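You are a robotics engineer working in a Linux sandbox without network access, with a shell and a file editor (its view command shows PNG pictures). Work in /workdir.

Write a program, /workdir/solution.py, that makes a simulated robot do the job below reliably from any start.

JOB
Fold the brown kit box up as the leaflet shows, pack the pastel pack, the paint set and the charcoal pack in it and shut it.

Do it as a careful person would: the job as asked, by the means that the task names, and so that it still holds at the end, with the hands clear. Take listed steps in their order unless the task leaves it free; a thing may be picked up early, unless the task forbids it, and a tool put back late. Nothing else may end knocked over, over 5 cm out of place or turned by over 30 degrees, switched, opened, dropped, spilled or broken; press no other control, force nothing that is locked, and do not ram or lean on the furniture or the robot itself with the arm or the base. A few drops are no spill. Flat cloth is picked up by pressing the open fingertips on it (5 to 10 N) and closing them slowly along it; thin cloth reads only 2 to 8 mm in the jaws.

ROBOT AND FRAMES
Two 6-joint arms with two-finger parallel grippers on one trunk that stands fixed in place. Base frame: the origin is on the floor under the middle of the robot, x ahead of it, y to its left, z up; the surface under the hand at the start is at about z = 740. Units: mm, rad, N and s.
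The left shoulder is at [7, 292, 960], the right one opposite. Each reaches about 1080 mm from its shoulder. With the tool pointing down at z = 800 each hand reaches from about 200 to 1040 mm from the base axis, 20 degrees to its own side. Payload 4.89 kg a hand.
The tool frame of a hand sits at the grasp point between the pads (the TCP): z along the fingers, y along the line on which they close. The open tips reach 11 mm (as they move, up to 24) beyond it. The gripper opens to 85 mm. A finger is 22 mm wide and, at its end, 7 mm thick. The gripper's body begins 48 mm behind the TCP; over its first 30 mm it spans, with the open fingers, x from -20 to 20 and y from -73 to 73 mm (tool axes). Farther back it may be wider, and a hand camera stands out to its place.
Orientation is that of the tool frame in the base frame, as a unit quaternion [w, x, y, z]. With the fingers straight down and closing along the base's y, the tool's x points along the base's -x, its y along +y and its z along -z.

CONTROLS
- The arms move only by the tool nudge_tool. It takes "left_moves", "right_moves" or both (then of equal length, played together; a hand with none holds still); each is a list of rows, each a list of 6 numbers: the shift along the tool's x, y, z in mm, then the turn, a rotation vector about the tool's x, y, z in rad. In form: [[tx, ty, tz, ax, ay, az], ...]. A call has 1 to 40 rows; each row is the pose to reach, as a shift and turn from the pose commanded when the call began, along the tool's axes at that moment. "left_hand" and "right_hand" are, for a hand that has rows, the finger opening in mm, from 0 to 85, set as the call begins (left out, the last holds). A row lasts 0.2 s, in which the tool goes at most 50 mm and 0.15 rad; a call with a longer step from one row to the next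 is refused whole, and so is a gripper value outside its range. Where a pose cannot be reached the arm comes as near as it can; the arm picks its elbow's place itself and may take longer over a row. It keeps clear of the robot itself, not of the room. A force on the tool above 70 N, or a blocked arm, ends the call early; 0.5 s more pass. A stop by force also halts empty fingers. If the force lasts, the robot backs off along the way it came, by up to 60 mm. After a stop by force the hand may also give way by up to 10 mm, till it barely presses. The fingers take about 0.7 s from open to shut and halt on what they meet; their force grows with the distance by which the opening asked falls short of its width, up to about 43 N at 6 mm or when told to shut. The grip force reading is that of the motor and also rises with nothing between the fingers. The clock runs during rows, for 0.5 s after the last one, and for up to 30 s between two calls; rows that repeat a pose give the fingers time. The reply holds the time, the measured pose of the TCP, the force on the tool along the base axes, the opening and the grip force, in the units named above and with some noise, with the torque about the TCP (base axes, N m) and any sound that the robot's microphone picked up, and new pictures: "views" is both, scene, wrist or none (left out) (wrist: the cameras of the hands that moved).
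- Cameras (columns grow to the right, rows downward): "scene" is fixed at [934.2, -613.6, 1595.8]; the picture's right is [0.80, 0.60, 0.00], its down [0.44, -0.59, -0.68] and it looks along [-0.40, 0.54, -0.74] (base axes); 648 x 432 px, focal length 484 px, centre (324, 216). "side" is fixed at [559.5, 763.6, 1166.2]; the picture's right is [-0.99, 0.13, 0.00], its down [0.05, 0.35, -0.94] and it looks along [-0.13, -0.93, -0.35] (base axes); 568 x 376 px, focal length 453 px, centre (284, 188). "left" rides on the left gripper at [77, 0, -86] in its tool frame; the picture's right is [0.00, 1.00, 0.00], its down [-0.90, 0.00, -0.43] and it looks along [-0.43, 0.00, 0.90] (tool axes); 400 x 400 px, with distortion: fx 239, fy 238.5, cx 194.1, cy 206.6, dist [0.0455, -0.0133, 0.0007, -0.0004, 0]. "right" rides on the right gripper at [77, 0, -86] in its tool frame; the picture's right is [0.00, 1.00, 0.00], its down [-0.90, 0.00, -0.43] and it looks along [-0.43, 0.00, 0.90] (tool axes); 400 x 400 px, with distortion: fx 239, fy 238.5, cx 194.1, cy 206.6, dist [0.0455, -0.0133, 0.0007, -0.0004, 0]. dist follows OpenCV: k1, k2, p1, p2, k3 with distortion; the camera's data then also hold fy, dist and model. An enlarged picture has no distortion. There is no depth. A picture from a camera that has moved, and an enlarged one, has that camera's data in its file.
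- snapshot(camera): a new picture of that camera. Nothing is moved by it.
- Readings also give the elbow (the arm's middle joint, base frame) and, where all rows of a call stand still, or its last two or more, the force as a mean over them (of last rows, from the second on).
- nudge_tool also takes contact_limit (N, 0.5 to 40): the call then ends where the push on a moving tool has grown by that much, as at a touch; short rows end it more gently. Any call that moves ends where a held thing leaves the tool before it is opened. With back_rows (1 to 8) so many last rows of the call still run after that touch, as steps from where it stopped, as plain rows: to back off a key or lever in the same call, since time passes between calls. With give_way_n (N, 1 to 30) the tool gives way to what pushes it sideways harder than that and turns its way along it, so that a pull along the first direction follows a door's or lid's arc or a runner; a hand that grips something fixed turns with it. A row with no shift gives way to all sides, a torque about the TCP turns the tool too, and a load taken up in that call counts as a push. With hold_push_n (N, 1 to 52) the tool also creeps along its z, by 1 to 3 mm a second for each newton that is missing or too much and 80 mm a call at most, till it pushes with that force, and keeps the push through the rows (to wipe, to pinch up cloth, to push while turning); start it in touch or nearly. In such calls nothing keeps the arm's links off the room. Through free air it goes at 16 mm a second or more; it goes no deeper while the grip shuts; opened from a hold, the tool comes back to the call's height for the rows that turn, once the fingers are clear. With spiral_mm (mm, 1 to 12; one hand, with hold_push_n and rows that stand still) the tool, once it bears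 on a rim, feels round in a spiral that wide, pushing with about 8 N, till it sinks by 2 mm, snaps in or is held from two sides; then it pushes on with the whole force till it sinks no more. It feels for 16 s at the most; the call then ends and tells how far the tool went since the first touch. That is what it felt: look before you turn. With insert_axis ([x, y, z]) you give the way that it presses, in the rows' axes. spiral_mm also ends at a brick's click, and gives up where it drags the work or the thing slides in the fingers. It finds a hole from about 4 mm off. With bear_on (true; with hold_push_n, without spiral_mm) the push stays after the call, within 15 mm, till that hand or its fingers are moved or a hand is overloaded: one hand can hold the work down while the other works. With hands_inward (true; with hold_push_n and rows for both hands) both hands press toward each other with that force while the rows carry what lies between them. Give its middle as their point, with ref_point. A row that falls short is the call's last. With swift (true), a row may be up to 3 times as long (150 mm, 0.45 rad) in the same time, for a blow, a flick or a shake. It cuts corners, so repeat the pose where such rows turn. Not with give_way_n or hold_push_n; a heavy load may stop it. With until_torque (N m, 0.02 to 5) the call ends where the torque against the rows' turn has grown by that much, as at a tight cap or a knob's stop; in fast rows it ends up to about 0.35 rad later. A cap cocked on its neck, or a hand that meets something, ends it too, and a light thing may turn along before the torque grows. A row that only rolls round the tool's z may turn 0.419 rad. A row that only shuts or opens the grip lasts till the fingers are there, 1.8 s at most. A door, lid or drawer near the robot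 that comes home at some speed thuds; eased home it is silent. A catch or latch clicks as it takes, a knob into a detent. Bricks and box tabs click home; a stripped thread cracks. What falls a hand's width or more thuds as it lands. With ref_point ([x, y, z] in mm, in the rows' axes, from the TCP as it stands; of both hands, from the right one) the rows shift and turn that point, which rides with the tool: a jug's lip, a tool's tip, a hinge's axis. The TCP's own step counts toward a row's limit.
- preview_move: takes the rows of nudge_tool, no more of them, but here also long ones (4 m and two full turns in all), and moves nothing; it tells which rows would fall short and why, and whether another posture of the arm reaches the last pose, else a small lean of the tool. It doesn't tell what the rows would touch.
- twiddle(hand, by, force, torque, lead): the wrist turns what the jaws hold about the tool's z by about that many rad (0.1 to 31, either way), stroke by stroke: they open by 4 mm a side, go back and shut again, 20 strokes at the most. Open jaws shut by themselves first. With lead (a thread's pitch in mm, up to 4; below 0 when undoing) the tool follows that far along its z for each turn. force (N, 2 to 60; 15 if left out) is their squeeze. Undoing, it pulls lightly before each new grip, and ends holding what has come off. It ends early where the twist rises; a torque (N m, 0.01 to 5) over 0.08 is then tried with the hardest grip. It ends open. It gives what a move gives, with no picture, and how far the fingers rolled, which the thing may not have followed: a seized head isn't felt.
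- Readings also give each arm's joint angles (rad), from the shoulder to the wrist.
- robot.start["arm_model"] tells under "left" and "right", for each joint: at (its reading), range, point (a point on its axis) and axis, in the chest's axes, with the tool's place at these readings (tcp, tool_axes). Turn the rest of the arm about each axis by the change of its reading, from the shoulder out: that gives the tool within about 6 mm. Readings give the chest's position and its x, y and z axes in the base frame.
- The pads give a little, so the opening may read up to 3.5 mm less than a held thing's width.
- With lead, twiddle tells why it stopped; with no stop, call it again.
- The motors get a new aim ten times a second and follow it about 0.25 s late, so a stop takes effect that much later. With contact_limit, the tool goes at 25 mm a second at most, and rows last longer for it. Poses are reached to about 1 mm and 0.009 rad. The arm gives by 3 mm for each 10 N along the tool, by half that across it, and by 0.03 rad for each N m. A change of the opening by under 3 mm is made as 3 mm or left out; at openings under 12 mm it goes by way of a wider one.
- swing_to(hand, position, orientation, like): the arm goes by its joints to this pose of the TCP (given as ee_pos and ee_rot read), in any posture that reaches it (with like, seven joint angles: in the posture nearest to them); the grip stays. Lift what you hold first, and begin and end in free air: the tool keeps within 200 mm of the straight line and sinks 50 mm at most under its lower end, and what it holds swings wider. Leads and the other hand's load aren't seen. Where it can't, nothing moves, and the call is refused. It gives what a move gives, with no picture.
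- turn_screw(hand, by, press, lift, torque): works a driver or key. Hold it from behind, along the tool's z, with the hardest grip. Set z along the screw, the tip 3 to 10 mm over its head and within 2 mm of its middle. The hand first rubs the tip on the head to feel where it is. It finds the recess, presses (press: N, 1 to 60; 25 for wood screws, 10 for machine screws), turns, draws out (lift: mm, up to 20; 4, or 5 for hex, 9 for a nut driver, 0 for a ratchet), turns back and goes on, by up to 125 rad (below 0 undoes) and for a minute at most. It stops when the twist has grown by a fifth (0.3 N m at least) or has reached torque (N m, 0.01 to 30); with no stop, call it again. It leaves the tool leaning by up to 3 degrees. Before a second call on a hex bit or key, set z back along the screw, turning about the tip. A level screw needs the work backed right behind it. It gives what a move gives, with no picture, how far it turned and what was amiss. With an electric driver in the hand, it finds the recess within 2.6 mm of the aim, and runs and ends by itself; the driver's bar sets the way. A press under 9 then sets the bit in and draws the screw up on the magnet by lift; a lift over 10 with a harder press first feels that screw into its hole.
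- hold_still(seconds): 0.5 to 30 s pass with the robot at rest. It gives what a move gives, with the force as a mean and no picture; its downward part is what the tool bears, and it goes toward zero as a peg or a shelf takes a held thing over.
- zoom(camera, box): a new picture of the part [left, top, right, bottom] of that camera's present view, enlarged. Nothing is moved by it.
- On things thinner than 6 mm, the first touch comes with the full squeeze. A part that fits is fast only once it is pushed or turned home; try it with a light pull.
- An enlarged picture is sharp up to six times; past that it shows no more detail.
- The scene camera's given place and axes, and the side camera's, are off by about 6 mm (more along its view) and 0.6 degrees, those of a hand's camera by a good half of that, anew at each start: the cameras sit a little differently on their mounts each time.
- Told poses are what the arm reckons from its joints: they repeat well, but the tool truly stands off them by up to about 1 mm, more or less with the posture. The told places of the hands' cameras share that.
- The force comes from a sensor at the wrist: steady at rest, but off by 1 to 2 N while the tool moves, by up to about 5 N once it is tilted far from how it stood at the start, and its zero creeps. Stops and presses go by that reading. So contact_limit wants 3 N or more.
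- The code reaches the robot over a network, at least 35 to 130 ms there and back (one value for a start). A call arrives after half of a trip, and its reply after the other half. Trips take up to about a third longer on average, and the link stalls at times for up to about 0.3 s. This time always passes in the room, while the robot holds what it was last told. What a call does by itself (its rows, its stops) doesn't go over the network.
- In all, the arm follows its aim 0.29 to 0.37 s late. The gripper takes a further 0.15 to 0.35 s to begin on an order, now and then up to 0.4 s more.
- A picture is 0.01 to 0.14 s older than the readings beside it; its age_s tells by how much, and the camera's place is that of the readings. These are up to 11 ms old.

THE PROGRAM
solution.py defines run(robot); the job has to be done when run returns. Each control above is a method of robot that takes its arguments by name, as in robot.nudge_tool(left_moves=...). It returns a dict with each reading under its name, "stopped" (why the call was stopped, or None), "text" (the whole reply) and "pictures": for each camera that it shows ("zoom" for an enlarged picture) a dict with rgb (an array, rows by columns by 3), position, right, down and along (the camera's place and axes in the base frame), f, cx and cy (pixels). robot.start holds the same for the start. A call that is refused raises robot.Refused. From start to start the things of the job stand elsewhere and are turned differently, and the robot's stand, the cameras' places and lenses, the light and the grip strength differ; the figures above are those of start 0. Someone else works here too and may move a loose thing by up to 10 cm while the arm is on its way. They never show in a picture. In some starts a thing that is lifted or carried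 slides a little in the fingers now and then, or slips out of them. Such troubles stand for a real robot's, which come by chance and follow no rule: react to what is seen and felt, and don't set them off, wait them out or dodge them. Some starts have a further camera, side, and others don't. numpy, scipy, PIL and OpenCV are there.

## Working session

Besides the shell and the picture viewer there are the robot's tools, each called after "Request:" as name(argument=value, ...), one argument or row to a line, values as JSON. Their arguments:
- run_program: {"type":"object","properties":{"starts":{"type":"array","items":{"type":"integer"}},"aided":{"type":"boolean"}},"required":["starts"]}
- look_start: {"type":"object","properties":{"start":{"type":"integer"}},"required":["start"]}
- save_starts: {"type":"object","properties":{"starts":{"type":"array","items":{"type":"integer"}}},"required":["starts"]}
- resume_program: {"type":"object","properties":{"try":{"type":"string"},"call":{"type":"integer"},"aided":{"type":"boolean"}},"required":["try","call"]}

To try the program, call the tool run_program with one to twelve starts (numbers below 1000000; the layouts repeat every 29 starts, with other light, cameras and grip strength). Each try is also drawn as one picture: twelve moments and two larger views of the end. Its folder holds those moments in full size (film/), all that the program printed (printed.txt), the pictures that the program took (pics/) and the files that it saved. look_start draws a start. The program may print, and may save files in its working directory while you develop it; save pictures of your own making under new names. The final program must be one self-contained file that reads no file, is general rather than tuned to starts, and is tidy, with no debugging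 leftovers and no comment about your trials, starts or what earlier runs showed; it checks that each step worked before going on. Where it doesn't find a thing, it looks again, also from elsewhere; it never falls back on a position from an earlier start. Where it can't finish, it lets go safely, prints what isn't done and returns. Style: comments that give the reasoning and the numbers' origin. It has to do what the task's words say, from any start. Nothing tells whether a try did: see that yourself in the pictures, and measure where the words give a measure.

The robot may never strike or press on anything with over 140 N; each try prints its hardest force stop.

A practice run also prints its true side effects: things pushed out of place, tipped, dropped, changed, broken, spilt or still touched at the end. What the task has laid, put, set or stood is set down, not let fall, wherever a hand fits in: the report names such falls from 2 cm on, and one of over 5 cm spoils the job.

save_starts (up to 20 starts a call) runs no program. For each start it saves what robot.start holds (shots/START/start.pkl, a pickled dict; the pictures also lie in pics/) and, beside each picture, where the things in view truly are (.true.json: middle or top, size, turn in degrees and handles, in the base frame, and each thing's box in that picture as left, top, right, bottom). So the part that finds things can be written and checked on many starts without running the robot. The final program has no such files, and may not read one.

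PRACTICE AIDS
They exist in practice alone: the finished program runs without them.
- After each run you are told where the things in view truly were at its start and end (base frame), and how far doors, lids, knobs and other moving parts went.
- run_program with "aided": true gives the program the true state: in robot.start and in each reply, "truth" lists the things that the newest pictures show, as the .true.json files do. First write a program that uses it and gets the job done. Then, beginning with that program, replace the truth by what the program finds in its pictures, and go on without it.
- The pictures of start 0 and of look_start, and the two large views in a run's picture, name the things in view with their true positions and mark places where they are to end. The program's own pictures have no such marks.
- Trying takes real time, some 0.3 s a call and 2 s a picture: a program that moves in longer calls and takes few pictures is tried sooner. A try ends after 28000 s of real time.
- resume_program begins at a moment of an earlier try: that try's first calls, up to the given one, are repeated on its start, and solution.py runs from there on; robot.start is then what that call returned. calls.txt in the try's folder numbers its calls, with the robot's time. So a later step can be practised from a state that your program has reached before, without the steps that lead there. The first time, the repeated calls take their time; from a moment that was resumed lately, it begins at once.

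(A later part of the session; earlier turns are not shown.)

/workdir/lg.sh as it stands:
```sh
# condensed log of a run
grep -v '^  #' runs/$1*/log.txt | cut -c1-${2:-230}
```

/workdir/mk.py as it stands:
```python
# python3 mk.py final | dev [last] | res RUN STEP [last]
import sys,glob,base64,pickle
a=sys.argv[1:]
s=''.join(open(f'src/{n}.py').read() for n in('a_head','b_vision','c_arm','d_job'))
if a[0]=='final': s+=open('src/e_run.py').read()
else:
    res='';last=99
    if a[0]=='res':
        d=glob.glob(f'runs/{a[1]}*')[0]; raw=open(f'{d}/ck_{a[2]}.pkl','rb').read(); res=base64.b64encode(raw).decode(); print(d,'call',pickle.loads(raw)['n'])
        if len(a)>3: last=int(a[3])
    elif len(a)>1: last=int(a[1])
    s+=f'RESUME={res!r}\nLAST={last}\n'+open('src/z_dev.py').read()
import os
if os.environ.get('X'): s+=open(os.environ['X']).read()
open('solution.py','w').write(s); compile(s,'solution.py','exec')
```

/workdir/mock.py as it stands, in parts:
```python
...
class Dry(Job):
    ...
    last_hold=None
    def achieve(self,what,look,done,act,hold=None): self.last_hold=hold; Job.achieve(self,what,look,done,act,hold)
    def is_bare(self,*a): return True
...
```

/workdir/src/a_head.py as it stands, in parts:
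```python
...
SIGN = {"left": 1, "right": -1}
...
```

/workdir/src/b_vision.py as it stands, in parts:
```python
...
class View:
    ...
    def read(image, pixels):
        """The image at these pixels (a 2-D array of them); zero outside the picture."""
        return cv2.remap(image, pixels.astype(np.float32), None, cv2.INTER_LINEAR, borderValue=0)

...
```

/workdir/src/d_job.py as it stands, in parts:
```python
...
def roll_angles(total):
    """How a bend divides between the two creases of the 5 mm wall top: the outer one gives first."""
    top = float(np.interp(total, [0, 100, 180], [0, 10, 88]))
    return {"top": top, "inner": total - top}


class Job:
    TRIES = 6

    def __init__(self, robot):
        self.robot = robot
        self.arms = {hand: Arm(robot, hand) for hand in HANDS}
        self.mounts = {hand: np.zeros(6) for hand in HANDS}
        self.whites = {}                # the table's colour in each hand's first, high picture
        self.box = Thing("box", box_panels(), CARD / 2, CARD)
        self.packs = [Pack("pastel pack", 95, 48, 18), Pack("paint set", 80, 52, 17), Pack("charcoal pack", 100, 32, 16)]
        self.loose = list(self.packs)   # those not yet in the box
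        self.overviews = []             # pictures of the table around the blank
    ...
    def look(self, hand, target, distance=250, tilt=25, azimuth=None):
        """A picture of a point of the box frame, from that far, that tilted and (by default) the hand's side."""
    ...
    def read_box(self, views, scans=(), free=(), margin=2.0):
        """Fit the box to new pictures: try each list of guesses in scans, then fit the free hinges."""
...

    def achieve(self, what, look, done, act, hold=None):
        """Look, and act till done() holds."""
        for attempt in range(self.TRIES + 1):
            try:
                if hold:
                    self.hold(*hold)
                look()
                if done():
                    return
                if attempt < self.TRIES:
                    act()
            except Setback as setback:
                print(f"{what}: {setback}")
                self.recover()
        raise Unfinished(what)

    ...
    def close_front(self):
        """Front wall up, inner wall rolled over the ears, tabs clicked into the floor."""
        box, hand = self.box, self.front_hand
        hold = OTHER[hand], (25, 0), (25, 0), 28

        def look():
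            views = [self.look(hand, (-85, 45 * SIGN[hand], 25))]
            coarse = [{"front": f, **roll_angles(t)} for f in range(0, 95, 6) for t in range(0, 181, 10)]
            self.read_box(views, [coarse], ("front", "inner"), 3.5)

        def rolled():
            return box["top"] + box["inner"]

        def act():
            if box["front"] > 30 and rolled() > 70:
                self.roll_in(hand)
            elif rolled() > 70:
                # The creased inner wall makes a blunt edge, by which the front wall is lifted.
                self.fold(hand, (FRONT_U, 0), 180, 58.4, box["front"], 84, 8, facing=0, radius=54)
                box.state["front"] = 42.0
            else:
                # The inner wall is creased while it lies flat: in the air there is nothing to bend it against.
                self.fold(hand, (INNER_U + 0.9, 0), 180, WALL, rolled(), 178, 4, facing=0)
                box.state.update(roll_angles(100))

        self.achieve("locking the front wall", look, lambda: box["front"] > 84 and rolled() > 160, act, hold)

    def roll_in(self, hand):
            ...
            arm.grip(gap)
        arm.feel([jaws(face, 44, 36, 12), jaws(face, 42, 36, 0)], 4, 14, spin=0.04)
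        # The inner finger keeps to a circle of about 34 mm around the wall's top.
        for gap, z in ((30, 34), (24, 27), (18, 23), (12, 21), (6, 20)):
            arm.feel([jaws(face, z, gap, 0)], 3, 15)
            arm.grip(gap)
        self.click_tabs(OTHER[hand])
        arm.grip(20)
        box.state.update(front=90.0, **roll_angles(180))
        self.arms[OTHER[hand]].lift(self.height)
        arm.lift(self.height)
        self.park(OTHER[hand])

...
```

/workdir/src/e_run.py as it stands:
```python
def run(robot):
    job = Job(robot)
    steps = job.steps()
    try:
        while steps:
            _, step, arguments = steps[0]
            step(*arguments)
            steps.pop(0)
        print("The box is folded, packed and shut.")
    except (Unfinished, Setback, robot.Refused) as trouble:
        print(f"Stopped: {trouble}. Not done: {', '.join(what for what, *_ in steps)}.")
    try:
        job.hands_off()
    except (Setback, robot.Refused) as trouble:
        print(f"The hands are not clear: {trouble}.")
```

```bash
cd /workdir && sed -n 1,75p runs/038*/log.txt | cut -c1-240 | grep -v "travel\|lift" ; head -30 runs/039*/log.txt | cut -c1-240; cat x1.py
```

```text
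STEP 5 #176 t0 locking the front wall
  #183 t390 l feel:506<hold:797<close_front:985 tip[25.4  0.2  9.5] F[0.  0.  0.2] g0.0  
  #184 t392 l hold:798<close_front:985<<module>:75 tip[25.6  0.1  2.4] F[-4.6  6.6 28.3] g0.0  
LOOK #187 t395 read_box  ag 0.79 cpu1.3 box(427,-111,17) dpos [-0.7 -2. ] dyaw -0.1 lside=86/86 lfear=84/85 lbear=86/86 rside=85/85 rfear=86/86 rbear=87/86 paint d[-0.2 -2.8] 1
  #190 t403 r feel:506<fold:838<act:982 tip[-190.6    0.7    4.5] F[-0.3 -0.6  0.6] g0.0  
  #191 t404 r fold:841<act:982<close_front:985 tip[-190.6    0.9    0.5] F[-0.4 -0.5  0.6] g0.0 STOP stopped in row 5 (right hand): the force on the tool changed by as much as was asked; the commanded pose now lies on the row's line, as far
  #192 t406 r fold:846<act:982<close_front:985 tip[-186.    -0.7    0.9] F[-0.8 -0.7  0.8] g0.0 STOP stopped in row 6 (right hand): the force on the tool passed its limit at 70 N (the readings are from after the stop); the commanded pose is
SETBACK #192 t406 the right arm was stopped
LOOK #208 t431 read_box  ag 0.96 cpu0.2 box(428,-111,17) dpos [-0.8 -1.1] dyaw -0.2 lside=86/86 lfear=84/85 lbear=86/86 rside=85/85 rfear=86/86 rbear=87/86 paint d[-0.3 -2.9] -1
  #211 t438 l feel:506<hold:797<close_front:985 tip[24.9  0.3  9.9] F[-0.2  0.3 -0.2] g0.0  
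  #212 t441 l hold:798<close_front:985<<module>:75 tip[25.   0.1  2.3] F[-4.9  6.1 27.9] g0.0  
LOOK #215 t444 read_box  ag 0.79 cpu1.4 box(428,-111,17) dpos [-0.8 -1.5] dyaw -0.3 inne=-1/-0 lside=86/86 lfear=84/85 lbear=86/86 rside=85/85 rfear=86/86 rbear=87/86 paint d[-0.3 -2.9] -1
  #218 t451 r feel:506<fold:838<act:982 tip[-191.5   -0.1    5.3] F[-0.6 -1.2  0.6] g0.0  
  #219 t453 r fold:841<act:982<close_front:985 tip[-191.8    0.1    0.2] F[-0.1 -1.   0.6] g0.0 STOP stopped in row 5 (right hand): the force on the tool changed by as much as was asked; the commanded pose now lies on the row's line, as far
  #220 t455 r fold:846<act:982<close_front:985 tip[-183.4    0.1    0.2] F[ 1.  -0.9  0.7] g0.0 STOP stopped in row 7 (right hand): the force on the tool passed its limit at 74 N (the readings are from after the stop); the commanded pose is
SETBACK #220 t455 the right arm was stopped
LOOK #236 t480 read_box  ag 0.97 cpu0.2 box(429,-112,17) dpos [-0.7 -1.8] dyaw -0.4 inne=-1/-0 lside=86/86 lfear=84/85 lbear=86/85 rside=85/85 rfear=86/86 rbear=87/86 paint d[-0.8 -3.1] -2
  #239 t487 l feel:506<hold:797<close_front:985 tip[24.7  0.1  9.2] F[ 0.3  0.1 -0.1] g0.0  
  #240 t490 l hold:798<close_front:985<<module>:75 tip[24.9  0.3  2.2] F[-4.5  6.1 27.6] g0.0  
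LOOK #243 t493 read_box  ag 0.79 cpu1.7 box(429,-112,16) dpos [-0.6 -1. ] dyaw 0.5 inne=-1/-0 lside=86/86 lfear=84/85 lbear=86/85 rside=85/85 rfear=86/86 rbear=87/86 paint d[-0.8 -3.1] -2
  #246 t501 r feel:506<fold:838<act:982 tip[-191.5   -0.6    5.3] F[-0.6 -0.4  0.2] g0.0  
  #247 t502 r fold:841<act:982<close_front:985 tip[-191.7   -0.5    0.4] F[-0.7 -0.7  0.6] g0.0 STOP stopped in row 5 (right hand): the force on the tool changed by as much as was asked; the commanded pose now lies on the row's line, as far
  #248 t504 r fold:846<act:982<close_front:985 tip[-183.7   -0.2    0.4] F[-1.7 -0.2  0. ] g0.0  
  #249 t506 r fold:853<act:982<close_front:985 tip[-183.7   -0.3    0.4] F[-3.2 -0.5  3.2] g0.0  
  #250 t507 r fold:853<act:982<close_front:985 tip[-183.7   -0.2    0.4] F[-6.4 -2.   5.1] g0.0  
  #251 t508 r fold:853<act:982<close_front:985 tip[-183.4   -0.2    0.5] F[-8.5 -0.6  5.6] g0.0  
  #252 t510 r fold:853<act:982<close_front:985 tip[-183.2   -0.2    0.4] F[-8.7 -0.6  5.5] g0.0  
  #253 t511 r fold:853<act:982<close_front:985 tip[-182.9   -0.2    0.4] F[-10.9   0.3   6.2] g0.0  
  #254 t512 r fold:853<act:982<close_front:985 tip[-182.7   -0.3    0.4] F[-12.2  -2.7   6.6] g0.0  
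  #255 t514 r fold:853<act:982<close_front:985 tip[-182.4   -0.5    0.5] F[-14.4  -1.4   7.2] g0.0  
  #256 t516 r fold:855<act:982<close_front:985 tip[-182.2   -0.5    0.5] F[-14.9  -1.5   7.3] g0.0  
  #257 t524 r fold:857<act:982<close_front:985 tip[-98.2  -1.   18.4] F[-2.1 -0.   1.8] g0.0  
  #258 t526 r fold:857<act:982<close_front:985 tip[-93.9  -0.6   5.2] F[-0.8 -0.4  3.3] g0.0  
  #259 t531 r fold:859<act:982<close_front:985 tip[-93.9  -0.7   5. ] F[ 0.1 -0.3  3. ] g0.0  
  #260 t534 r fold:860<act:982<close_front:985 tip[-145.9    0.1   39.7] F[-0.7 -0.6  0. ] g0.0  
LOOK #264 t540 read_box  ag 0.73 cpu1.7 box(432,-113,16) dpos [-1.3 -1.8] dyaw 0.3 top=20/10 inne=84/92 lside=86/86 lfear=84/85 lbear=86/85 rside=85/85 rfear=86/86 rbear=87/86 paint d[-0.8 -3.1] -2
  #267 t548 r feel:506<fold:838<act:978 tip[-139.9   -0.6    5.2] F[-0.8 -0.8  0.3] g0.0  
  #268 t549 r fold:841<act:978<close_front:985 tip[-140.1   -0.1    0.5] F[-0.4 -0.4  0.7] g0.0 STOP stopped in row 5 (right hand): the force on the tool changed by as much as was asked; the commanded pose now lies on the row's line, as far
  #269 t551 r fold:846<act:978<close_front:985 tip[-132.9    0.2    0.2] F[-6.2 -0.6  4.3] g0.0  
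  #270 t553 r fold:853<act:978<close_front:985 tip[-132.9    0.2    0.2] F[-6.  -0.7  4.6] g0.0  
  #271 t554 r fold:853<act:978<close_front:985 tip[-132.7    0.1    0.2] F[-9.3 -0.5  5.6] g0.0  
  #272 t555 r fold:853<act:978<close_front:985 tip[-132.7    0.1    0.2] F[-9.4 -0.7  5.5] g0.0  
  #273 t557 r fold:853<act:978<close_front:985 tip[-132.6    0.1    0.3] F[-11.4   0.6   6. ] g0.0  
  #274 t558 r fold:853<act:978<close_front:985 tip[-132.5    0.4    0.6] F[-11.4   0.5   6.2] g0.0  
STEP 0 #176 t0 experiment
  #177 t379 r lift:520<travel:530<travel:613 tip[ -0.9 -35.5 125.7] F[-0.3  0.2 -0.1] g0.0  
  #179 t382 r travel:544<travel:613<park:620 tip[ -94.4 -316.4  256.6] F[-0.1 -0.7  0.3] g0.0  
  #180 t384 l lift:520<travel:530<travel:613 tip[  0.  115.1 125.4] F[ 0.5  0.9 -0.1] g0.0  
  #182 t386 l travel:544<travel:613<hold:796 tip[25.4 -0.4 69.7] F[-0.1  0.1 -0.3] g0.0  
  #183 t390 l feel:506<hold:797<experiment:1459 tip[24.6 -0.2  9.9] F[-0.2  0.1 -0.5] g0.0  
  #184 t392 l hold:798<experiment:1459<<module>:75 tip[25.2 -0.2  2.3] F[-4.2  6.3 28.1] g0.0  
  #186 t398 r travel:544<travel:613<experiment:1461 tip[-193.1    0.1   24.5] F[-0.6 -0.5  0.7] g0.0  
  #187 t399 r feel:506<experiment:1461<<module>:75 tip[-190.7   -0.7    5.1] F[-0.2 -0.8  0.9] g0.0  
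  #188 t401 r experiment:1461<<module>:75<_run_code:88 tip[-191.1   -0.4    0.4] F[-0.2 -0.6  0.6] g0.0 STOP stopped in row 5 (right hand): the force on the tool changed by as much as was asked; the commanded pose now lies on the row's line
  #189 t402 r experiment:1468<<module>:75<_run_code:88 tip[-189.4  -19.8    0.3] F[-0.8 -0.4  2.3] g0.0  
  #190 t404 r experiment:1470<<module>:75<_run_code:88 tip[-184.1  -19.9    0.7] F[-0.3 -1.  -0.2] g0.0 STOP stopped in row 6 (right hand): the force on the tool passed its limit at 74 N (the readings are from after the stop); the commanded
SETBACK #190 t404 the right arm was stopped
  #191 t405 r experiment:1475<<module>:75<_run_code:88 tip[-189.4  -20.9    1.3] F[-0.3 -1.   0.5] g0.0  
  #192 t406 r experiment:1468<<module>:75<_run_code:88 tip[-189.2  -20.1    0.6] F[-0.3 -0.   4. ] g0.0  
  #193 t408 r experiment:1470<<module>:75<_run_code:88 tip[-183.8  -19.9    0.4] F[-0.7 -0.9  0.7] g0.0 STOP stopped in row 5 (right hand): the force on the tool passed its limit at 70 N (the readings are from after the stop); the commanded
SETBACK #193 t408 the right arm was stopped
  #194 t409 r experiment:1475<<module>:75<_run_code:88 tip[-188.7  -20.3    2.6] F[-0.6 -0.6  0.5] g0.0  
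  #195 t411 r experiment:1468<<module>:75<_run_code:88 tip[-188.9  -20.2    0.4] F[-0.8 -0.6  3. ] g0.0  
  #196 t414 r experiment:1470<<module>:75<_run_code:88 tip[-181.4  -19.9    0.4] F[-0.7 -0.8  3.4] g0.0  
  #197 t415 r experiment:1475<<module>:75<_run_code:88 tip[-187.9  -19.6    2.5] F[-0.3 -0.4  0.7] g0.0  
  #198 t417 r experiment:1468<<module>:75<_run_code:88 tip[-187.8  -19.5    0.5] F[-0.  -0.5  0.4] g0.0  
  #199 t419 r experiment:1470<<module>:75<_run_code:88 tip[-180.9  -20.2    0.8] F[-1.3 -0.9  0.2] g0.0  
  #200 t420 r experiment:1475<<module>:75<_run_code:88 tip[-187.   -19.7    2.5] F[-0.3 -0.6  0.5] g0.0  
  #201 t421 r experiment:1468<<module>:75<_run_code:88 tip[-186.9  -19.8    0.9] F[-0.6 -0.6  1.8] g0.0  
  #202 t423 r experiment:1470<<module>:75<_run_code:88 tip[-180.   -20.     0.9] F[-1.1 -0.9  0.8] g0.0  
  #203 t424 r experiment:1475<<module>:75<_run_code:88 tip[-186.5  -19.7    3. ] F[ 0.3 -0.5  0.1] g0.0  
  #204 t426 r experiment:1468<<module>:75<_run_code:88 tip[-186.4   10.1    0.5] F[-0.2 -0.3  0.6] g0.0  
  #205 t428 r experiment:1470<<module>:75<_run_code:88 tip[-178.7    9.8    1.2] F[-0.7 -0.3  2. ] g0.0  
  #206 t429 r experiment:1475<<module>:75<_run_code:88 tip[-185.2    9.8    2.4] F[ 0.2 -0.8  0.8] g0.0  
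def experiment(job, spy):
    hand='right'; arm=job.arms[hand]
    job.hold('left',(25,0),(25,0),28)
    def tip(u,z,tw=0,lean=2,v=0): return job.pose((u,v,z),tw,(lean,0),FINGER)
    job.travel(hand,[[tip(-182,25)]],gap=0); arm.feel([tip(-180,5)]); arm.move([tip(-180,-6)],2,touch=4); floor=job.tip(hand,FINGER)[2]
    edge=-173.
    res={}
    for rep in range(7):
        for name,(tw,lean,dz,step) in dict(base=(0,2,-0.6,2),twist=(3,2,-0.6,2),slow=(0,2,-0.6,0.7),high=(0,2,0.2,2),lean=(0,4,-0.6,2)).items():
            v=[-20,10,0,20,-10,5,-5][rep]
            P=lambda u,z=dz:tip(u,floor+z,tw,lean,v)
            arm.move([P(edge-6,2),P(edge-6),P(edge-6)])
            try:
                arm.move([P(edge-4)]+[P(edge+1.5)]*3,step); F=arm.force@turn(UP,job.box['yaw']); u=job.tip(hand,FINGER)[0]
                res.setdefault(name,[]).append(round(F[0]))
                edge=u-0.3 if F[0]<-3.5 else edge+1
            except Setback:
                res.setdefault(name,[]).append(arm.reply['stopped'].split(' N')[0].split()[-1]+'!'); edge+=0.7
            arm.move([P(edge-5),P(edge-6,2)],3)
    print(res,edge)
```

```bash
cd /workdir && python3 - <<'E'
s=open('src/d_job.py').read()
old=s[s.index("        def look():\n            views = [self.look(hand, (-85"):s.index("        def rolled():")]
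new='''        def look():
            # The states in which the wall can rest: let go unlatched, it falls back to 52 degrees or less.
            flat = [{"front": 0.0, **roll_angles(t)} for t in range(0, 131, 10)]
            raised = [{"front": f, **roll_angles(t)} for f in range(6, 67, 6) for t in range(80, 141, 10)]
            views = [self.look(hand, (-85, 45 * SIGN[hand], 25))]
            self.read_box(views, [flat + raised + [LOCKED]], ("front", "inner"), 3.5)

'''
s=s.replace(old,new)
s=s.replace('''        self.achieve("locking the front wall", look, lambda: box["front"] > 84 and rolled() > 160, act, hold)
''','''        self.achieve("locking the front wall", look, lambda: box["front"] > 80, act, hold, tries=12)
        box.state.update(LOCKED)
''')
s=s.replace("box.state.update(front=90.0, **roll_angles(180))","box.state.update(LOCKED)")
s=s.replace('''class Job:
    TRIES = 6

''','''# With the tabs home, the front wall has squared the sides and the ears that it holds.
LOCKED = {**roll_angles(180), **dict.fromkeys(["front", "left side", "right side", "left front ear", "right front ear"], 90.0)}


class Job:
''')
s=s.replace("def achieve(self, what, look, done, act, hold=None):","def achieve(self, what, look, done, act, hold=None, tries=8):")
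s=s.replace("range(self.TRIES + 1)","range(tries + 1)").replace("attempt < self.TRIES","attempt < tries")
open('src/d_job.py','w').write(s)
m=open('mock.py').read()
m=m.replace("def achieve(self,what,look,done,act,hold=None): self.last_hold=hold; Job.achieve(self,what,look,done,act,hold)","def achieve(self,what,look,done,act,hold=None,**k): self.last_hold=hold; Job.achieve(self,what,look,done,act,hold,**k)")
open('mock.py','w').write(m)
E
python3 mk.py res 035 5
```

```text
runs/035_start2 call 176
```

Request:
resume_program(
  try="035_start2",
  call=176,
  aided=true,
)

```text
start 2: the program ran to its end; ended at 1761 s after 785 calls; force stops 0; side effects: none; picture: runs/040_start2/film.png
truly, at the start (base frame, mm): brown kit box middle [425.0, -108.0, 741.0], turned -73.0 degrees; pastel pack middle [359.0, 138.0, 749.0], turned -92.0 degrees; brown kit box inside top [426.0, -108.0, 742.0], turned -73.0 degrees; paint set middle [342.0, -332.0, 748.0], turned 124.0 degrees; charcoal pack middle [499.0, -355.0, 748.0], turned -172.0 degrees; brown kit box left lid wing middle [568.0, 44.0, 741.0], turned to 0.0 degrees (shut 90.0, open 0.0); brown kit box lid middle [595.0, -55.0, 741.0], turned to -0.0 degrees (shut 90.0, open 0.0); brown kit box left back ear middle [478.0, 26.0, 741.0], turned to 0.0 degrees (shut 90.0, open 0.0); brown kit box back wall middle [512.0, -81.0, 741.0], turned to -0.0 degrees (shut 90.0, open 0.0); brown kit box lid flap middle [675.0, -30.0, 741.0], turned to -0.0 degrees (shut 90.0, open 0.0); brown kit box left side middle [391.0, 0.0, 741.0], turned to -0.0 degrees (shut 90.0, open 0.0); brown kit box right lid wing middle [629.0, -152.0, 741.0], turned to 0.0 degrees (shut 90.0, open 0.0);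 brown kit box right back ear middle [545.0, -188.0, 741.0], turned to 0.0 degrees (shut 90.0, open 0.0); brown kit box right side middle [458.0, -216.0, 741.0], turned to -0.0 degrees (shut 90.0, open 0.0); leaflet middle [860.0, -158.0, 873.0], turned -108.0 degrees; brown kit box left front ear middle [304.0, -28.0, 741.0], turned to -0.0 degrees (shut 90.0, open 0.0)
truly, at the end (base frame, mm): brown kit box middle [324.0, -141.0, 741.0], turned -81.0 degrees; pastel pack middle [318.0, -98.0, 751.0], turned 9.0 degrees; brown kit box inside top [325.0, -141.0, 742.0], turned -81.0 degrees; paint set middle [334.0, -185.0, 750.0], turned 10.0 degrees; charcoal pack middle [326.0, -141.0, 750.0], turned -170.0 degrees; brown kit box right lid wing middle [343.0, -220.0, 815.0], turned to 95.4 degrees (shut 90.0, open 0.0); brown kit box left lid wing middle [317.0, -61.0, 815.0], turned to 95.7 degrees (shut 90.0, open 0.0); brown kit box right side middle [338.0, -226.0, 768.0], turned to 89.6 degrees (shut 90.0, open 0.0); brown kit box left back ear middle [377.0, -74.0, 767.0], turned to 89.3 degrees (shut 90.0, open 0.0); brown kit box left side middle [310.0, -56.0, 768.0], turned to 89.6 degrees (shut 90.0, open 0.0); brown kit box right back ear middle [395.0, -189.0, 767.0], turned to 89.3 degrees (shut 90.0, open 0.0); brown kit box lid flap middle [278.0, -149.0, 879.0], turned to -3.6 degrees (shut 90.0, open 0.0); brown kit box lid middle [344.0, -138.0, 829.0], turned to 60.5 degrees (shut 90.0, open 0.0); brown kit box back wall middle [391.0, -131.0, 767.0], turned to 84.1 degrees (shut 90.0, open 0.0); brown kit box wall top middle [262.0, -151.0, 794.0], turned to 82.6 degrees (shut 90.0, open 0.0); brown kit box inner wall middle [265.0, -151.0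, 769.0], turned to 96.6 degrees (shut 90.0, open 0.0)
truly, parts that move: brown kit box left lid wing turns from 90 (shut) to 0 (open) degrees: 0 at the start, 0 to 163.9 on the way, 95.7 at the end; brown kit box lid turns from 90 (shut) to 0 (open) degrees: -0 at the start, -0 to 95.1 on the way, 60.5 at the end; brown kit box left back ear turns from 90 (shut) to 0 (open) degrees: 0 at the start, 0 to 90 on the way, 89.3 at the end; brown kit box back wall turns from 90 (shut) to 0 (open) degrees: -0 at the start, -0.2 to 90.5 on the way, 84.1 at the end; brown kit box lid flap turns from 90 (shut) to 0 (open) degrees: -0 at the start, -65.2 to 114.5 on the way, -3.6 at the end; brown kit box left side turns from 90 (shut) to 0 (open) degrees: -0 at the start, -0 to 89.6 on the way, 89.6 at the end; brown kit box right lid wing turns from 90 (shut) to 0 (open) degrees: 0 at the start, 0 to 163.4 on the way, 95.4 at the end; brown kit box right back ear turns from 90 (shut) to 0 (open) degrees: 0 at the start, 0 to 90 on the way, 89.3 at the end
packing the charcoal pack: the right hand met something
packing the charcoal pack: the right arm cannot get there
packing the charcoal pack: the right arm cannot get there
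packing the charcoal pack: the right arm cannot get there
packing the charcoal pack: the right arm cannot get there
shutting the lid: the right arm cannot get there
shutting the lid: the right arm cannot get there
shutting the lid: the right arm cannot get there
FAILED shutting the lid Unfinished('shutting the lid')
```

```bash
cd /workdir && sh lg.sh 040 250 | sed 's/lside=[^ ]* //; s/lfear=[^ ]* //; s/lbear=[^ ]* //; s/rside=[^ ]* //; s/rfear=[^ ]* //; s/rbear=[^ ]* //' | cut -c1-215 | head -90
```

```text
STEP 5 #176 t0 locking the front wall
LOOK #187 t395 read_box  ag 0.79 cpu0.6 box(427,-111,17) dpos [-0.8 -2. ] dyaw -0.1 paint d[-0.2 -2.8] 1
LOOK #207 t440 read_box  ag 0.69 cpu0.6 box(429,-112,17) dpos [-0.7 -1.5] dyaw -0.3 top=20/10 inne=87/92 paint d[-0.2 -2.8] 1
LOOK #223 t478 read_box  ag 0.71 cpu0.6 box(430,-111,17) dpos [-0.8 -1.5] dyaw -0.3 fron=46/46 top=10/10 inne=92/92 paint d[-0.2 -2.8] 1
LOOK #271 t554 read_box  ag 0.67 cpu0.5 box(428,-112,17) dpos [-0.8 -1. ] dyaw -0.5 fron=89/90 top=88/87 inne=92/92 paint d[-0.2 -2.8] 1
STEP 6 #271 t554 making room for the lid
LOOK #277 t562 read_box  ag 0.90 cpu0.2 box(428,-112,17) dpos [-1.5 -1.5] dyaw -0.3 fron=90/90 top=88/87 inne=92/92 paint d[-0.2 -2.8] 1
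LOOK #288 t578 read_box  ag 0.91 cpu0.2 box(388,-123,16) dpos [-1.5 -1. ] dyaw 0.3 fron=90/90 top=88/85 inne=92/94 paint d[-0.2 -2.8] 1
STEP 7 #288 t578 folding the flap and the wings
LOOK #295 t590 read_box  ag 0.80 cpu0.3 box(389,-123,16) dpos [-0.7 -1. ] dyaw 0.4 fron=90/90 top=88/85 inne=92/94 paint d[-0.2 -2.8] 1
LOOK #308 t622 read_box  ag 0.81 cpu0.4 box(389,-123,16) dpos [-0.6 -1.1] dyaw 0.4 fron=90/90 top=88/85 inne=92/94 paint d[-0.2 -2.8] 1
LOOK #322 t654 read_box  ag 0.80 cpu0.4 box(390,-123,16) dpos [-0.5 -1. ] dyaw 0.4 fron=90/90 top=88/85 inne=92/94 flap=7/6 paint d[-0.2 -2.8] 1
LOOK #334 t682 read_box  ag 0.78 cpu0.4 box(389,-123,17) dpos [-0.5 -1.1] dyaw 0.5 fron=90/90 top=88/85 inne=92/94 flap=65/64 paint d[-0.2 -2.8] 1
LOOK #344 t698 read_box  ag 0.90 cpu0.4 box(390,-123,16) dpos [-0.4 -1.3] dyaw 0.5 fron=90/90 top=88/85 inne=92/94 flap=65/64 lwing=1/0 paint d[-0.2 -2.8] 1
LOOK #359 t734 read_box  ag 0.90 cpu0.4 box(390,-125,17) dpos [-0.4 -1.7] dyaw 0.6 fron=90/90 top=88/85 inne=92/94 flap=64/64 lwing=96/97 paint d[-0.2 -2.8] 1
LOOK #369 t750 read_box  ag 0.88 cpu0.4 box(389,-125,16) dpos [-0.9 -1.6] dyaw 0.4 fron=90/90 top=88/85 inne=92/94 flap=65/64 lwing=96/97 rwing=1/0 paint d[-0.2 -2.8] 1
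LOOK #387 t791 read_box  ag 0.87 cpu0.4 box(389,-124,16) dpos [-1.1 -1.3] dyaw 0.5 fron=90/90 top=88/85 inne=92/94 flap=64/64 lwing=96/97 rwing=97/97 paint d[-0.2 -2.8] 1
STEP 8 #387 t791 raising the lid
LOOK #402 t811 read_box  ag 0.95 cpu1.9 box(389,-124,17) dpos [-1.1 -1.4] dyaw 0.5 fron=90/90 top=88/85 inne=92/94 flap=64/64 lwing=96/97 rwing=97/97 paste d[ 2.  -0.7] -0 paint 
LOOK #434 t894 read_box  ag 0.94 cpu1.8 box(388,-124,16) dpos [-1.1 -1. ] dyaw 0.4 fron=90/90 top=88/83 inne=92/96 back=42/43 lid=9/7 flap=48/48 lwing=96/97 rwing=97/97 paste d[ 
STEP 9 #434 t894 packing
LOOK #437 t899 read_box  ag 0.90 cpu0.2 box(388,-123,16) dpos [-1.5 -0.1] dyaw -0.1 fron=90/90 top=88/83 inne=92/96 back=40/43 lid=9/7 flap=48/48 lwing=96/97 rwing=97/97 paste d[
LOOK #440 t902 find_pack   cpu0.0 box(388,-123,16) dpos [-1.5 -0.1] dyaw -0.1 fron=90/90 top=88/83 inne=92/96 back=40/43 lid=9/7 flap=48/48 lwing=96/97 rwing=97/97 paint d[-0.3 -
LOOK #452 t919 check_grip  offset -0.6 cpu0.0 box(388,-123,16) dpos [-1.5 -0.1] dyaw -0.1 fron=90/90 top=88/83 inne=92/96 back=40/43 lid=9/7 flap=48/48 lwing=96/97 rwing=97/97 pa
LOOK #461 t935 read_box  ag 0.88 cpu0.1 box(387,-121,16) dpos [-1.1 -0.5] dyaw -0.1 fron=90/90 top=88/83 inne=92/96 back=40/43 lid=9/7 flap=48/48 lwing=96/97 rwing=97/97 paint d[
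LOOK #466 t942 read_box  ag 0.88 cpu0.2 box(388,-124,17) dpos [-0.1 -3.5] dyaw 1.0 fron=90/90 top=88/83 inne=92/96 back=39/43 lid=10/7 flap=48/48 lwing=96/97 rwing=97/97 paint d[
LOOK #469 t945 find_pack   cpu0.0 box(388,-124,17) dpos [-0.1 -3.5] dyaw 1.0 fron=90/90 top=88/83 inne=92/96 back=39/43 lid=10/7 flap=48/48 lwing=96/97 rwing=97/97 paint d[-1.1 -
LOOK #481 t962 check_grip  offset 0.6 cpu0.0 box(388,-124,17) dpos [-0.1 -3.5] dyaw 1.0 fron=90/90 top=88/83 inne=92/96 back=39/43 lid=10/7 flap=48/48 lwing=96/97 rwing=97/97 pai
LOOK #490 t978 read_box  ag 0.89 cpu0.2 box(388,-128,17) dpos [-0.6 -3.5] dyaw 1.1 fron=90/90 top=88/83 inne=92/96 back=38/43 lid=11/7 flap=48/48 lwing=96/97 rwing=97/97 paste d[
LOOK #493 t980 read_box  ag 0.91 cpu0.1 box(388,-127,17) dpos [-0.8 -3.1] dyaw 1.0 fron=90/90 top=88/83 inne=92/96 back=38/43 lid=11/7 flap=48/48 lwing=96/97 rwing=97/97 paste d[
LOOK #496 t984 find_pack   cpu0.1 box(388,-127,17) dpos [-0.8 -3.1] dyaw 1.0 fron=90/90 top=88/83 inne=92/96 back=38/43 lid=11/7 flap=48/48 lwing=96/97 rwing=97/97 paste d[-1.1  
SETBACK #500 t992 the right hand met something
LOOK #513 t1010 read_box  ag 0.94 cpu0.2 box(387,-126,16) dpos [-2.1 -1.6] dyaw 0.3 fron=90/90 top=88/83 inne=92/96 back=38/43 lid=11/7 flap=48/48 lwing=96/97 rwing=97/97 paste d
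LOOK #516 t1014 read_box  ag 0.89 cpu0.1 box(388,-127,17) dpos [-0.9 -3.4] dyaw 1.1 fron=90/90 top=88/83 inne=92/96 back=38/43 lid=11/7 flap=48/48 lwing=96/97 rwing=97/97 paste d
#533 preview right travel:615<look:646<find_pack:743 right hand would fall short: row 1, 2, 3, 4, 5 (row 1: joint 6 at its end (1 is at the shoulder); short by 6.0 mm and 0.157 rad; another posture of the arm reache
#534 preview right travel:615<look:646<find_pack:743 right hand would fall short: row 6, 7, 8 (row 6: joint 6 at its end (1 is at the shoulder); short by 6.0 mm and 2.286 rad; another posture of the arm reaches the 
#535 preview right travel:615<look:646<find_pack:743 right hand would fall short: row 1, 2, 3, 4, 5, 6 (row 1: joint 6 at its end (1 is at the shoulder); short by 6.0 mm and 0.14 rad; another posture of the arm reac
#536 preview right travel:615<look:646<find_pack:743 right hand would fall short: row 6, 7 (row 6: joint 6 at its end (1 is at the shoulder); short by 6.0 mm and 2.007 rad; another posture of the arm reaches the las
#537 preview right travel:615<look:646<find_pack:743 right hand would fall short: row 1, 2, 3, 4, 5 (row 1: joint 6 at its end (1 is at the shoulder); short by 2.0 mm and 0.052 rad; another posture of the arm reache
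#538 preview right travel:615<look:646<find_pack:743 right hand would fall short: row 6, 7, 8 (row 6: joint 6 at its end (1 is at the shoulder); short by 4.0 mm and 1.99 rad; another posture of the arm reaches the l
#539 preview right travel:615<look:646<find_pack:743 right hand would fall short: row 1, 2, 3, 4, 5, 6 (row 1: joint 6 at its end (1 is at the shoulder); short by 9.0 mm and 0.227 rad; another posture of the arm rea
#540 preview right travel:615<look:646<find_pack:743 right hand would fall short: row 6, 7 (row 6: joint 6 at its end (1 is at the shoulder); short by 8.0 mm and 2.478 rad; another posture of the arm reaches the las
#541 preview right travel:615<look:646<find_pack:743 right hand would fall short: row 2, 3, 4 (row 2: joint 6 at its end (1 is at the shoulder); short by 33.0 mm and 0.576 rad; another posture of the arm reaches the
#542 preview right travel:615<look:646<find_pack:743 right hand would fall short: row 6, 7, 8, 9 (row 6: joint 6 at its end (1 is at the shoulder); short by 4.0 mm and 2.182 rad; another posture of the arm reaches t
SETBACK #542 t1032 the right arm cannot get there
LOOK #542 t1032 find_pack FAIL  cpu0.5 box(388,-127,17) dpos [-0.9 -3.4] dyaw 1.1 fron=90/90 top=88/83 inne=92/96 back=38/43 lid=11/7 flap=48/48 lwing=96/97 rwing=97/97 paste d[-
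LOOK #554 t1050 read_box  ag 0.94 cpu0.2 box(387,-126,16) dpos [-2.2 -1.7] dyaw 0.2 fron=90/90 top=88/83 inne=92/96 back=38/43 lid=11/7 flap=48/48 lwing=96/97 rwing=97/97 paste d
LOOK #557 t1053 read_box  ag 0.90 cpu0.1 box(388,-128,17) dpos [-0.6 -3.7] dyaw 1.2 fron=90/90 top=88/83 inne=92/96 back=38/43 lid=11/7 flap=48/48 lwing=96/97 rwing=97/97 paste d
#574 preview right travel:615<look:646<find_pack:743 right hand would fall short: row 1, 2, 3, 4, 5 (row 1: joint 6 at its end (1 is at the shoulder); short by 6.0 mm and 0.157 rad; another posture of the arm reache
#575 preview right travel:615<look:646<find_pack:743 right hand would fall short: row 6, 7, 8 (row 6: joint 6 at its end (1 is at the shoulder); short by 6.0 mm and 2.286 rad; another posture of the arm reaches the 
#576 preview right travel:615<look:646<find_pack:743 right hand would fall short: row 1, 2, 3, 4, 5, 6 (row 1: joint 6 at its end (1 is at the shoulder); short by 5.0 mm and 0.14 rad; another posture of the arm reac
#577 preview right travel:615<look:646<find_pack:743 right hand would fall short: row 6, 7 (row 6: joint 6 at its end (1 is at the shoulder); short by 7.0 mm and 2.007 rad; another posture of the arm reaches the las
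#578 preview right travel:615<look:646<find_pack:743 right hand would fall short: row 1, 2, 3, 4, 5 (row 1: joint 6 at its end (1 is at the shoulder); short by 2.0 mm and 0.052 rad; another posture of the arm reache
#579 preview right travel:615<look:646<find_pack:743 right hand would fall short: row 6, 7, 8 (row 6: joint 6 at its end (1 is at the shoulder); short by 4.0 mm and 1.99 rad; another posture of the arm reaches the l
#580 preview right travel:615<look:646<find_pack:743 right hand would fall short: row 1, 2, 3, 4, 5, 6 (row 1: joint 6 at its end (1 is at the shoulder); short by 9.0 mm and 0.244 rad; another posture of the arm rea
#581 preview right travel:615<look:646<find_pack:743 right hand would fall short: row 6, 7 (row 6: joint 6 at its end (1 is at the shoulder); short by 8.0 mm and 2.496 rad; another posture of the arm reaches the las
#582 preview right travel:615<look:646<find_pack:743 right hand would fall short: row 1, 2, 3, 4 (row 1: joint 6 at its end (1 is at the shoulder); short by 3.0 mm and 0.052 rad; another posture of the arm reaches t
#583 preview right travel:615<look:646<find_pack:743 right hand would fall short: row 6, 7, 8, 9 (row 6: joint 6 at its end (1 is at the shoulder); short by 4.0 mm and 2.199 rad; another posture of the arm reaches t
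SETBACK #583 t1072 the right arm cannot get there
LOOK #583 t1072 find_pack FAIL  cpu0.5 box(388,-128,17) dpos [-0.6 -3.7] dyaw 1.2 fron=90/90 top=88/83 inne=92/96 back=38/43 lid=11/7 flap=48/48 lwing=96/97 rwing=97/97 paste d[-
LOOK #595 t1089 read_box  ag 0.94 cpu0.2 box(387,-125,16) dpos [-2.2 -1.5] dyaw 0.2 fron=90/90 top=88/83 inne=92/96 back=38/43 lid=11/7 flap=48/48 lwing=96/97 rwing=97/97 paste d
LOOK #598 t1092 read_box  ag 0.90 cpu0.2 box(388,-127,17) dpos [-0.6 -3.5] dyaw 1.2 fron=90/90 top=88/83 inne=92/96 back=38/43 lid=11/7 flap=48/48 lwing=96/97 rwing=97/97 paste d
#615 preview right travel:615<look:646<find_pack:743 right hand would fall short: row 1, 2, 3, 4, 5 (row 1: joint 6 at its end (1 is at the shoulder); short by 6.0 mm and 0.157 rad; another posture of the arm reache
#616 preview right travel:615<look:646<find_pack:743 right hand would fall short: row 6, 7, 8 (row 6: joint 6 at its end (1 is at the shoulder); short by 6.0 mm and 2.286 rad; another posture of the arm reaches the 
#617 preview right travel:615<look:646<find_pack:743 right hand would fall short: row 1, 2, 3, 4, 5, 6 (row 1: joint 6 at its end (1 is at the shoulder); short by 5.0 mm and 0.14 rad; another posture of the arm reac
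#618 preview right travel:615<look:646<find_pack:743 right hand would fall short: row 6, 7 (row 6: joint 6 at its end (1 is at the shoulder); short by 6.0 mm and 2.007 rad; another posture of the arm reaches the las
#619 preview right travel:615<look:646<find_pack:743 right hand would fall short: row 1, 2, 3, 4, 5 (row 1: joint 6 at its end (1 is at the shoulder); short by 2.0 mm and 0.052 rad; another posture of the arm reache
#620 preview right travel:615<look:646<find_pack:743 right hand would fall short: row 6, 7, 8 (row 6: joint 6 at its end (1 is at the shoulder); short by 4.0 mm and 1.99 rad; another posture of the arm reaches the l
#621 preview right travel:615<look:646<find_pack:743 right hand would fall short: row 1, 2, 3, 4, 5, 6 (row 1: joint 6 at its end (1 is at the shoulder); short by 9.0 mm and 0.227 rad; another posture of the arm rea
#622 preview right travel:615<look:646<find_pack:743 right hand would fall short: row 6, 7 (row 6: joint 6 at its end (1 is at the shoulder); short by 8.0 mm and 2.478 rad; another posture of the arm reaches the las
#623 preview right travel:615<look:646<find_pack:743 right hand would fall short: row 2, 3, 4 (row 2: joint 6 at its end (1 is at the shoulder); short by 33.0 mm and 0.576 rad; another posture of the arm reaches the
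#624 preview right travel:615<look:646<find_pack:743 right hand would fall short: row 6, 7, 8, 9 (row 6: joint 6 at its end (1 is at the shoulder); short by 4.0 mm and 2.182 rad; another posture of the arm reaches t
SETBACK #624 t1111 the right arm cannot get there
LOOK #624 t1111 find_pack FAIL  cpu0.5 box(388,-127,17) dpos [-0.6 -3.5] dyaw 1.2 fron=90/90 top=88/83 inne=92/96 back=38/43 lid=11/7 flap=48/48 lwing=96/97 rwing=97/97 paste d[-
LOOK #636 t1129 read_box  ag 0.95 cpu0.2 box(387,-126,16) dpos [-2.2 -2. ] dyaw 0.3 fron=90/90 top=88/83 inne=92/96 back=38/43 lid=11/7 flap=48/48 lwing=96/97 rwing=97/97 paste d
LOOK #639 t1132 read_box  ag 0.88 cpu0.2 box(388,-128,17) dpos [-0.7 -3.6] dyaw 1.2 fron=90/90 top=88/83 inne=92/96 back=39/43 lid=10/7 flap=48/48 lwing=96/97 rwing=97/97 paste d
#656 preview right travel:615<look:646<find_pack:743 right hand would fall short: row 1, 2, 3, 4, 5 (row 1: joint 6 at its end (1 is at the shoulder); short by 6.0 mm and 0.157 rad; another posture of the arm reache
#657 preview right travel:615<look:646<find_pack:743 right hand would fall short: row 6, 7, 8 (row 6: joint 6 at its end (1 is at the shoulder); short by 6.0 mm and 2.286 rad; another posture of the arm reaches the 
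#658 preview right travel:615<look:646<find_pack:743 right hand would fall short: row 1, 2, 3, 4, 5, 6 (row 1: joint 6 at its end (1 is at the shoulder); short by 5.0 mm and 0.14 rad; another posture of the arm reac
#659 preview right travel:615<look:646<find_pack:743 right hand would fall short: row 6, 7 (row 6: joint 6 at its end (1 is at the shoulder); short by 6.0 mm and 2.007 rad; another posture of the arm reaches the las
#660 preview right travel:615<look:646<find_pack:743 right hand would fall short: row 1, 2, 3, 4, 5 (row 1: joint 6 at its end (1 is at the shoulder); short by 2.0 mm and 0.052 rad; another posture of the arm reache
#661 preview right travel:615<look:646<find_pack:743 right hand would fall short: row 6, 7, 8 (row 6: joint 6 at its end (1 is at the shoulder); short by 4.0 mm and 1.99 rad; another posture of the arm reaches the l
#662 preview right travel:615<look:646<find_pack:743 right hand would fall short: row 1, 2, 3, 4, 5, 6 (row 1: joint 6 at its end (1 is at the shoulder); short by 9.0 mm and 0.244 rad; another posture of the arm rea
#663 preview right travel:615<look:646<find_pack:743 right hand would fall short: row 6, 7 (row 6: joint 6 at its end (1 is at the shoulder); short by 8.0 mm and 2.478 rad; another posture of the arm reaches the las
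#664 preview right travel:615<look:646<find_pack:743 right hand would fall short: row 2, 3, 4 (row 2: joint 6 at its end (1 is at the shoulder); short by 33.0 mm and 0.576 rad; another posture of the arm reaches the
#665 preview right travel:615<look:646<find_pack:743 right hand would fall short: row 6, 7, 8, 9 (row 6: joint 6 at its end (1 is at the shoulder); short by 4.0 mm and 2.199 rad; another posture of the arm reaches t
SETBACK #665 t1151 the right arm cannot get there
LOOK #665 t1151 find_pack FAIL  cpu0.5 box(388,-128,17) dpos [-0.7 -3.6] dyaw 1.2 fron=90/90 top=88/83 inne=92/96 back=39/43 lid=10/7 flap=48/48 lwing=96/97 rwing=97/97 paste d[-
LOOK #677 t1169 read_box  ag 0.95 cpu0.2 box(387,-125,16) dpos [-2.3 -1.4] dyaw 0.2 fron=90/90 top=88/83 inne=92/96 back=39/43 lid=10/7 flap=48/48 lwing=96/97 rwing=97/97 paste d
LOOK #680 t1172 read_box  ag 0.90 cpu0.1 box(388,-128,17) dpos [-0.7 -3.9] dyaw 1.2 fron=90/90 top=88/83 inne=92/96 back=39/43 lid=10/7 flap=48/48 lwing=96/97 rwing=97/97 paste d
```

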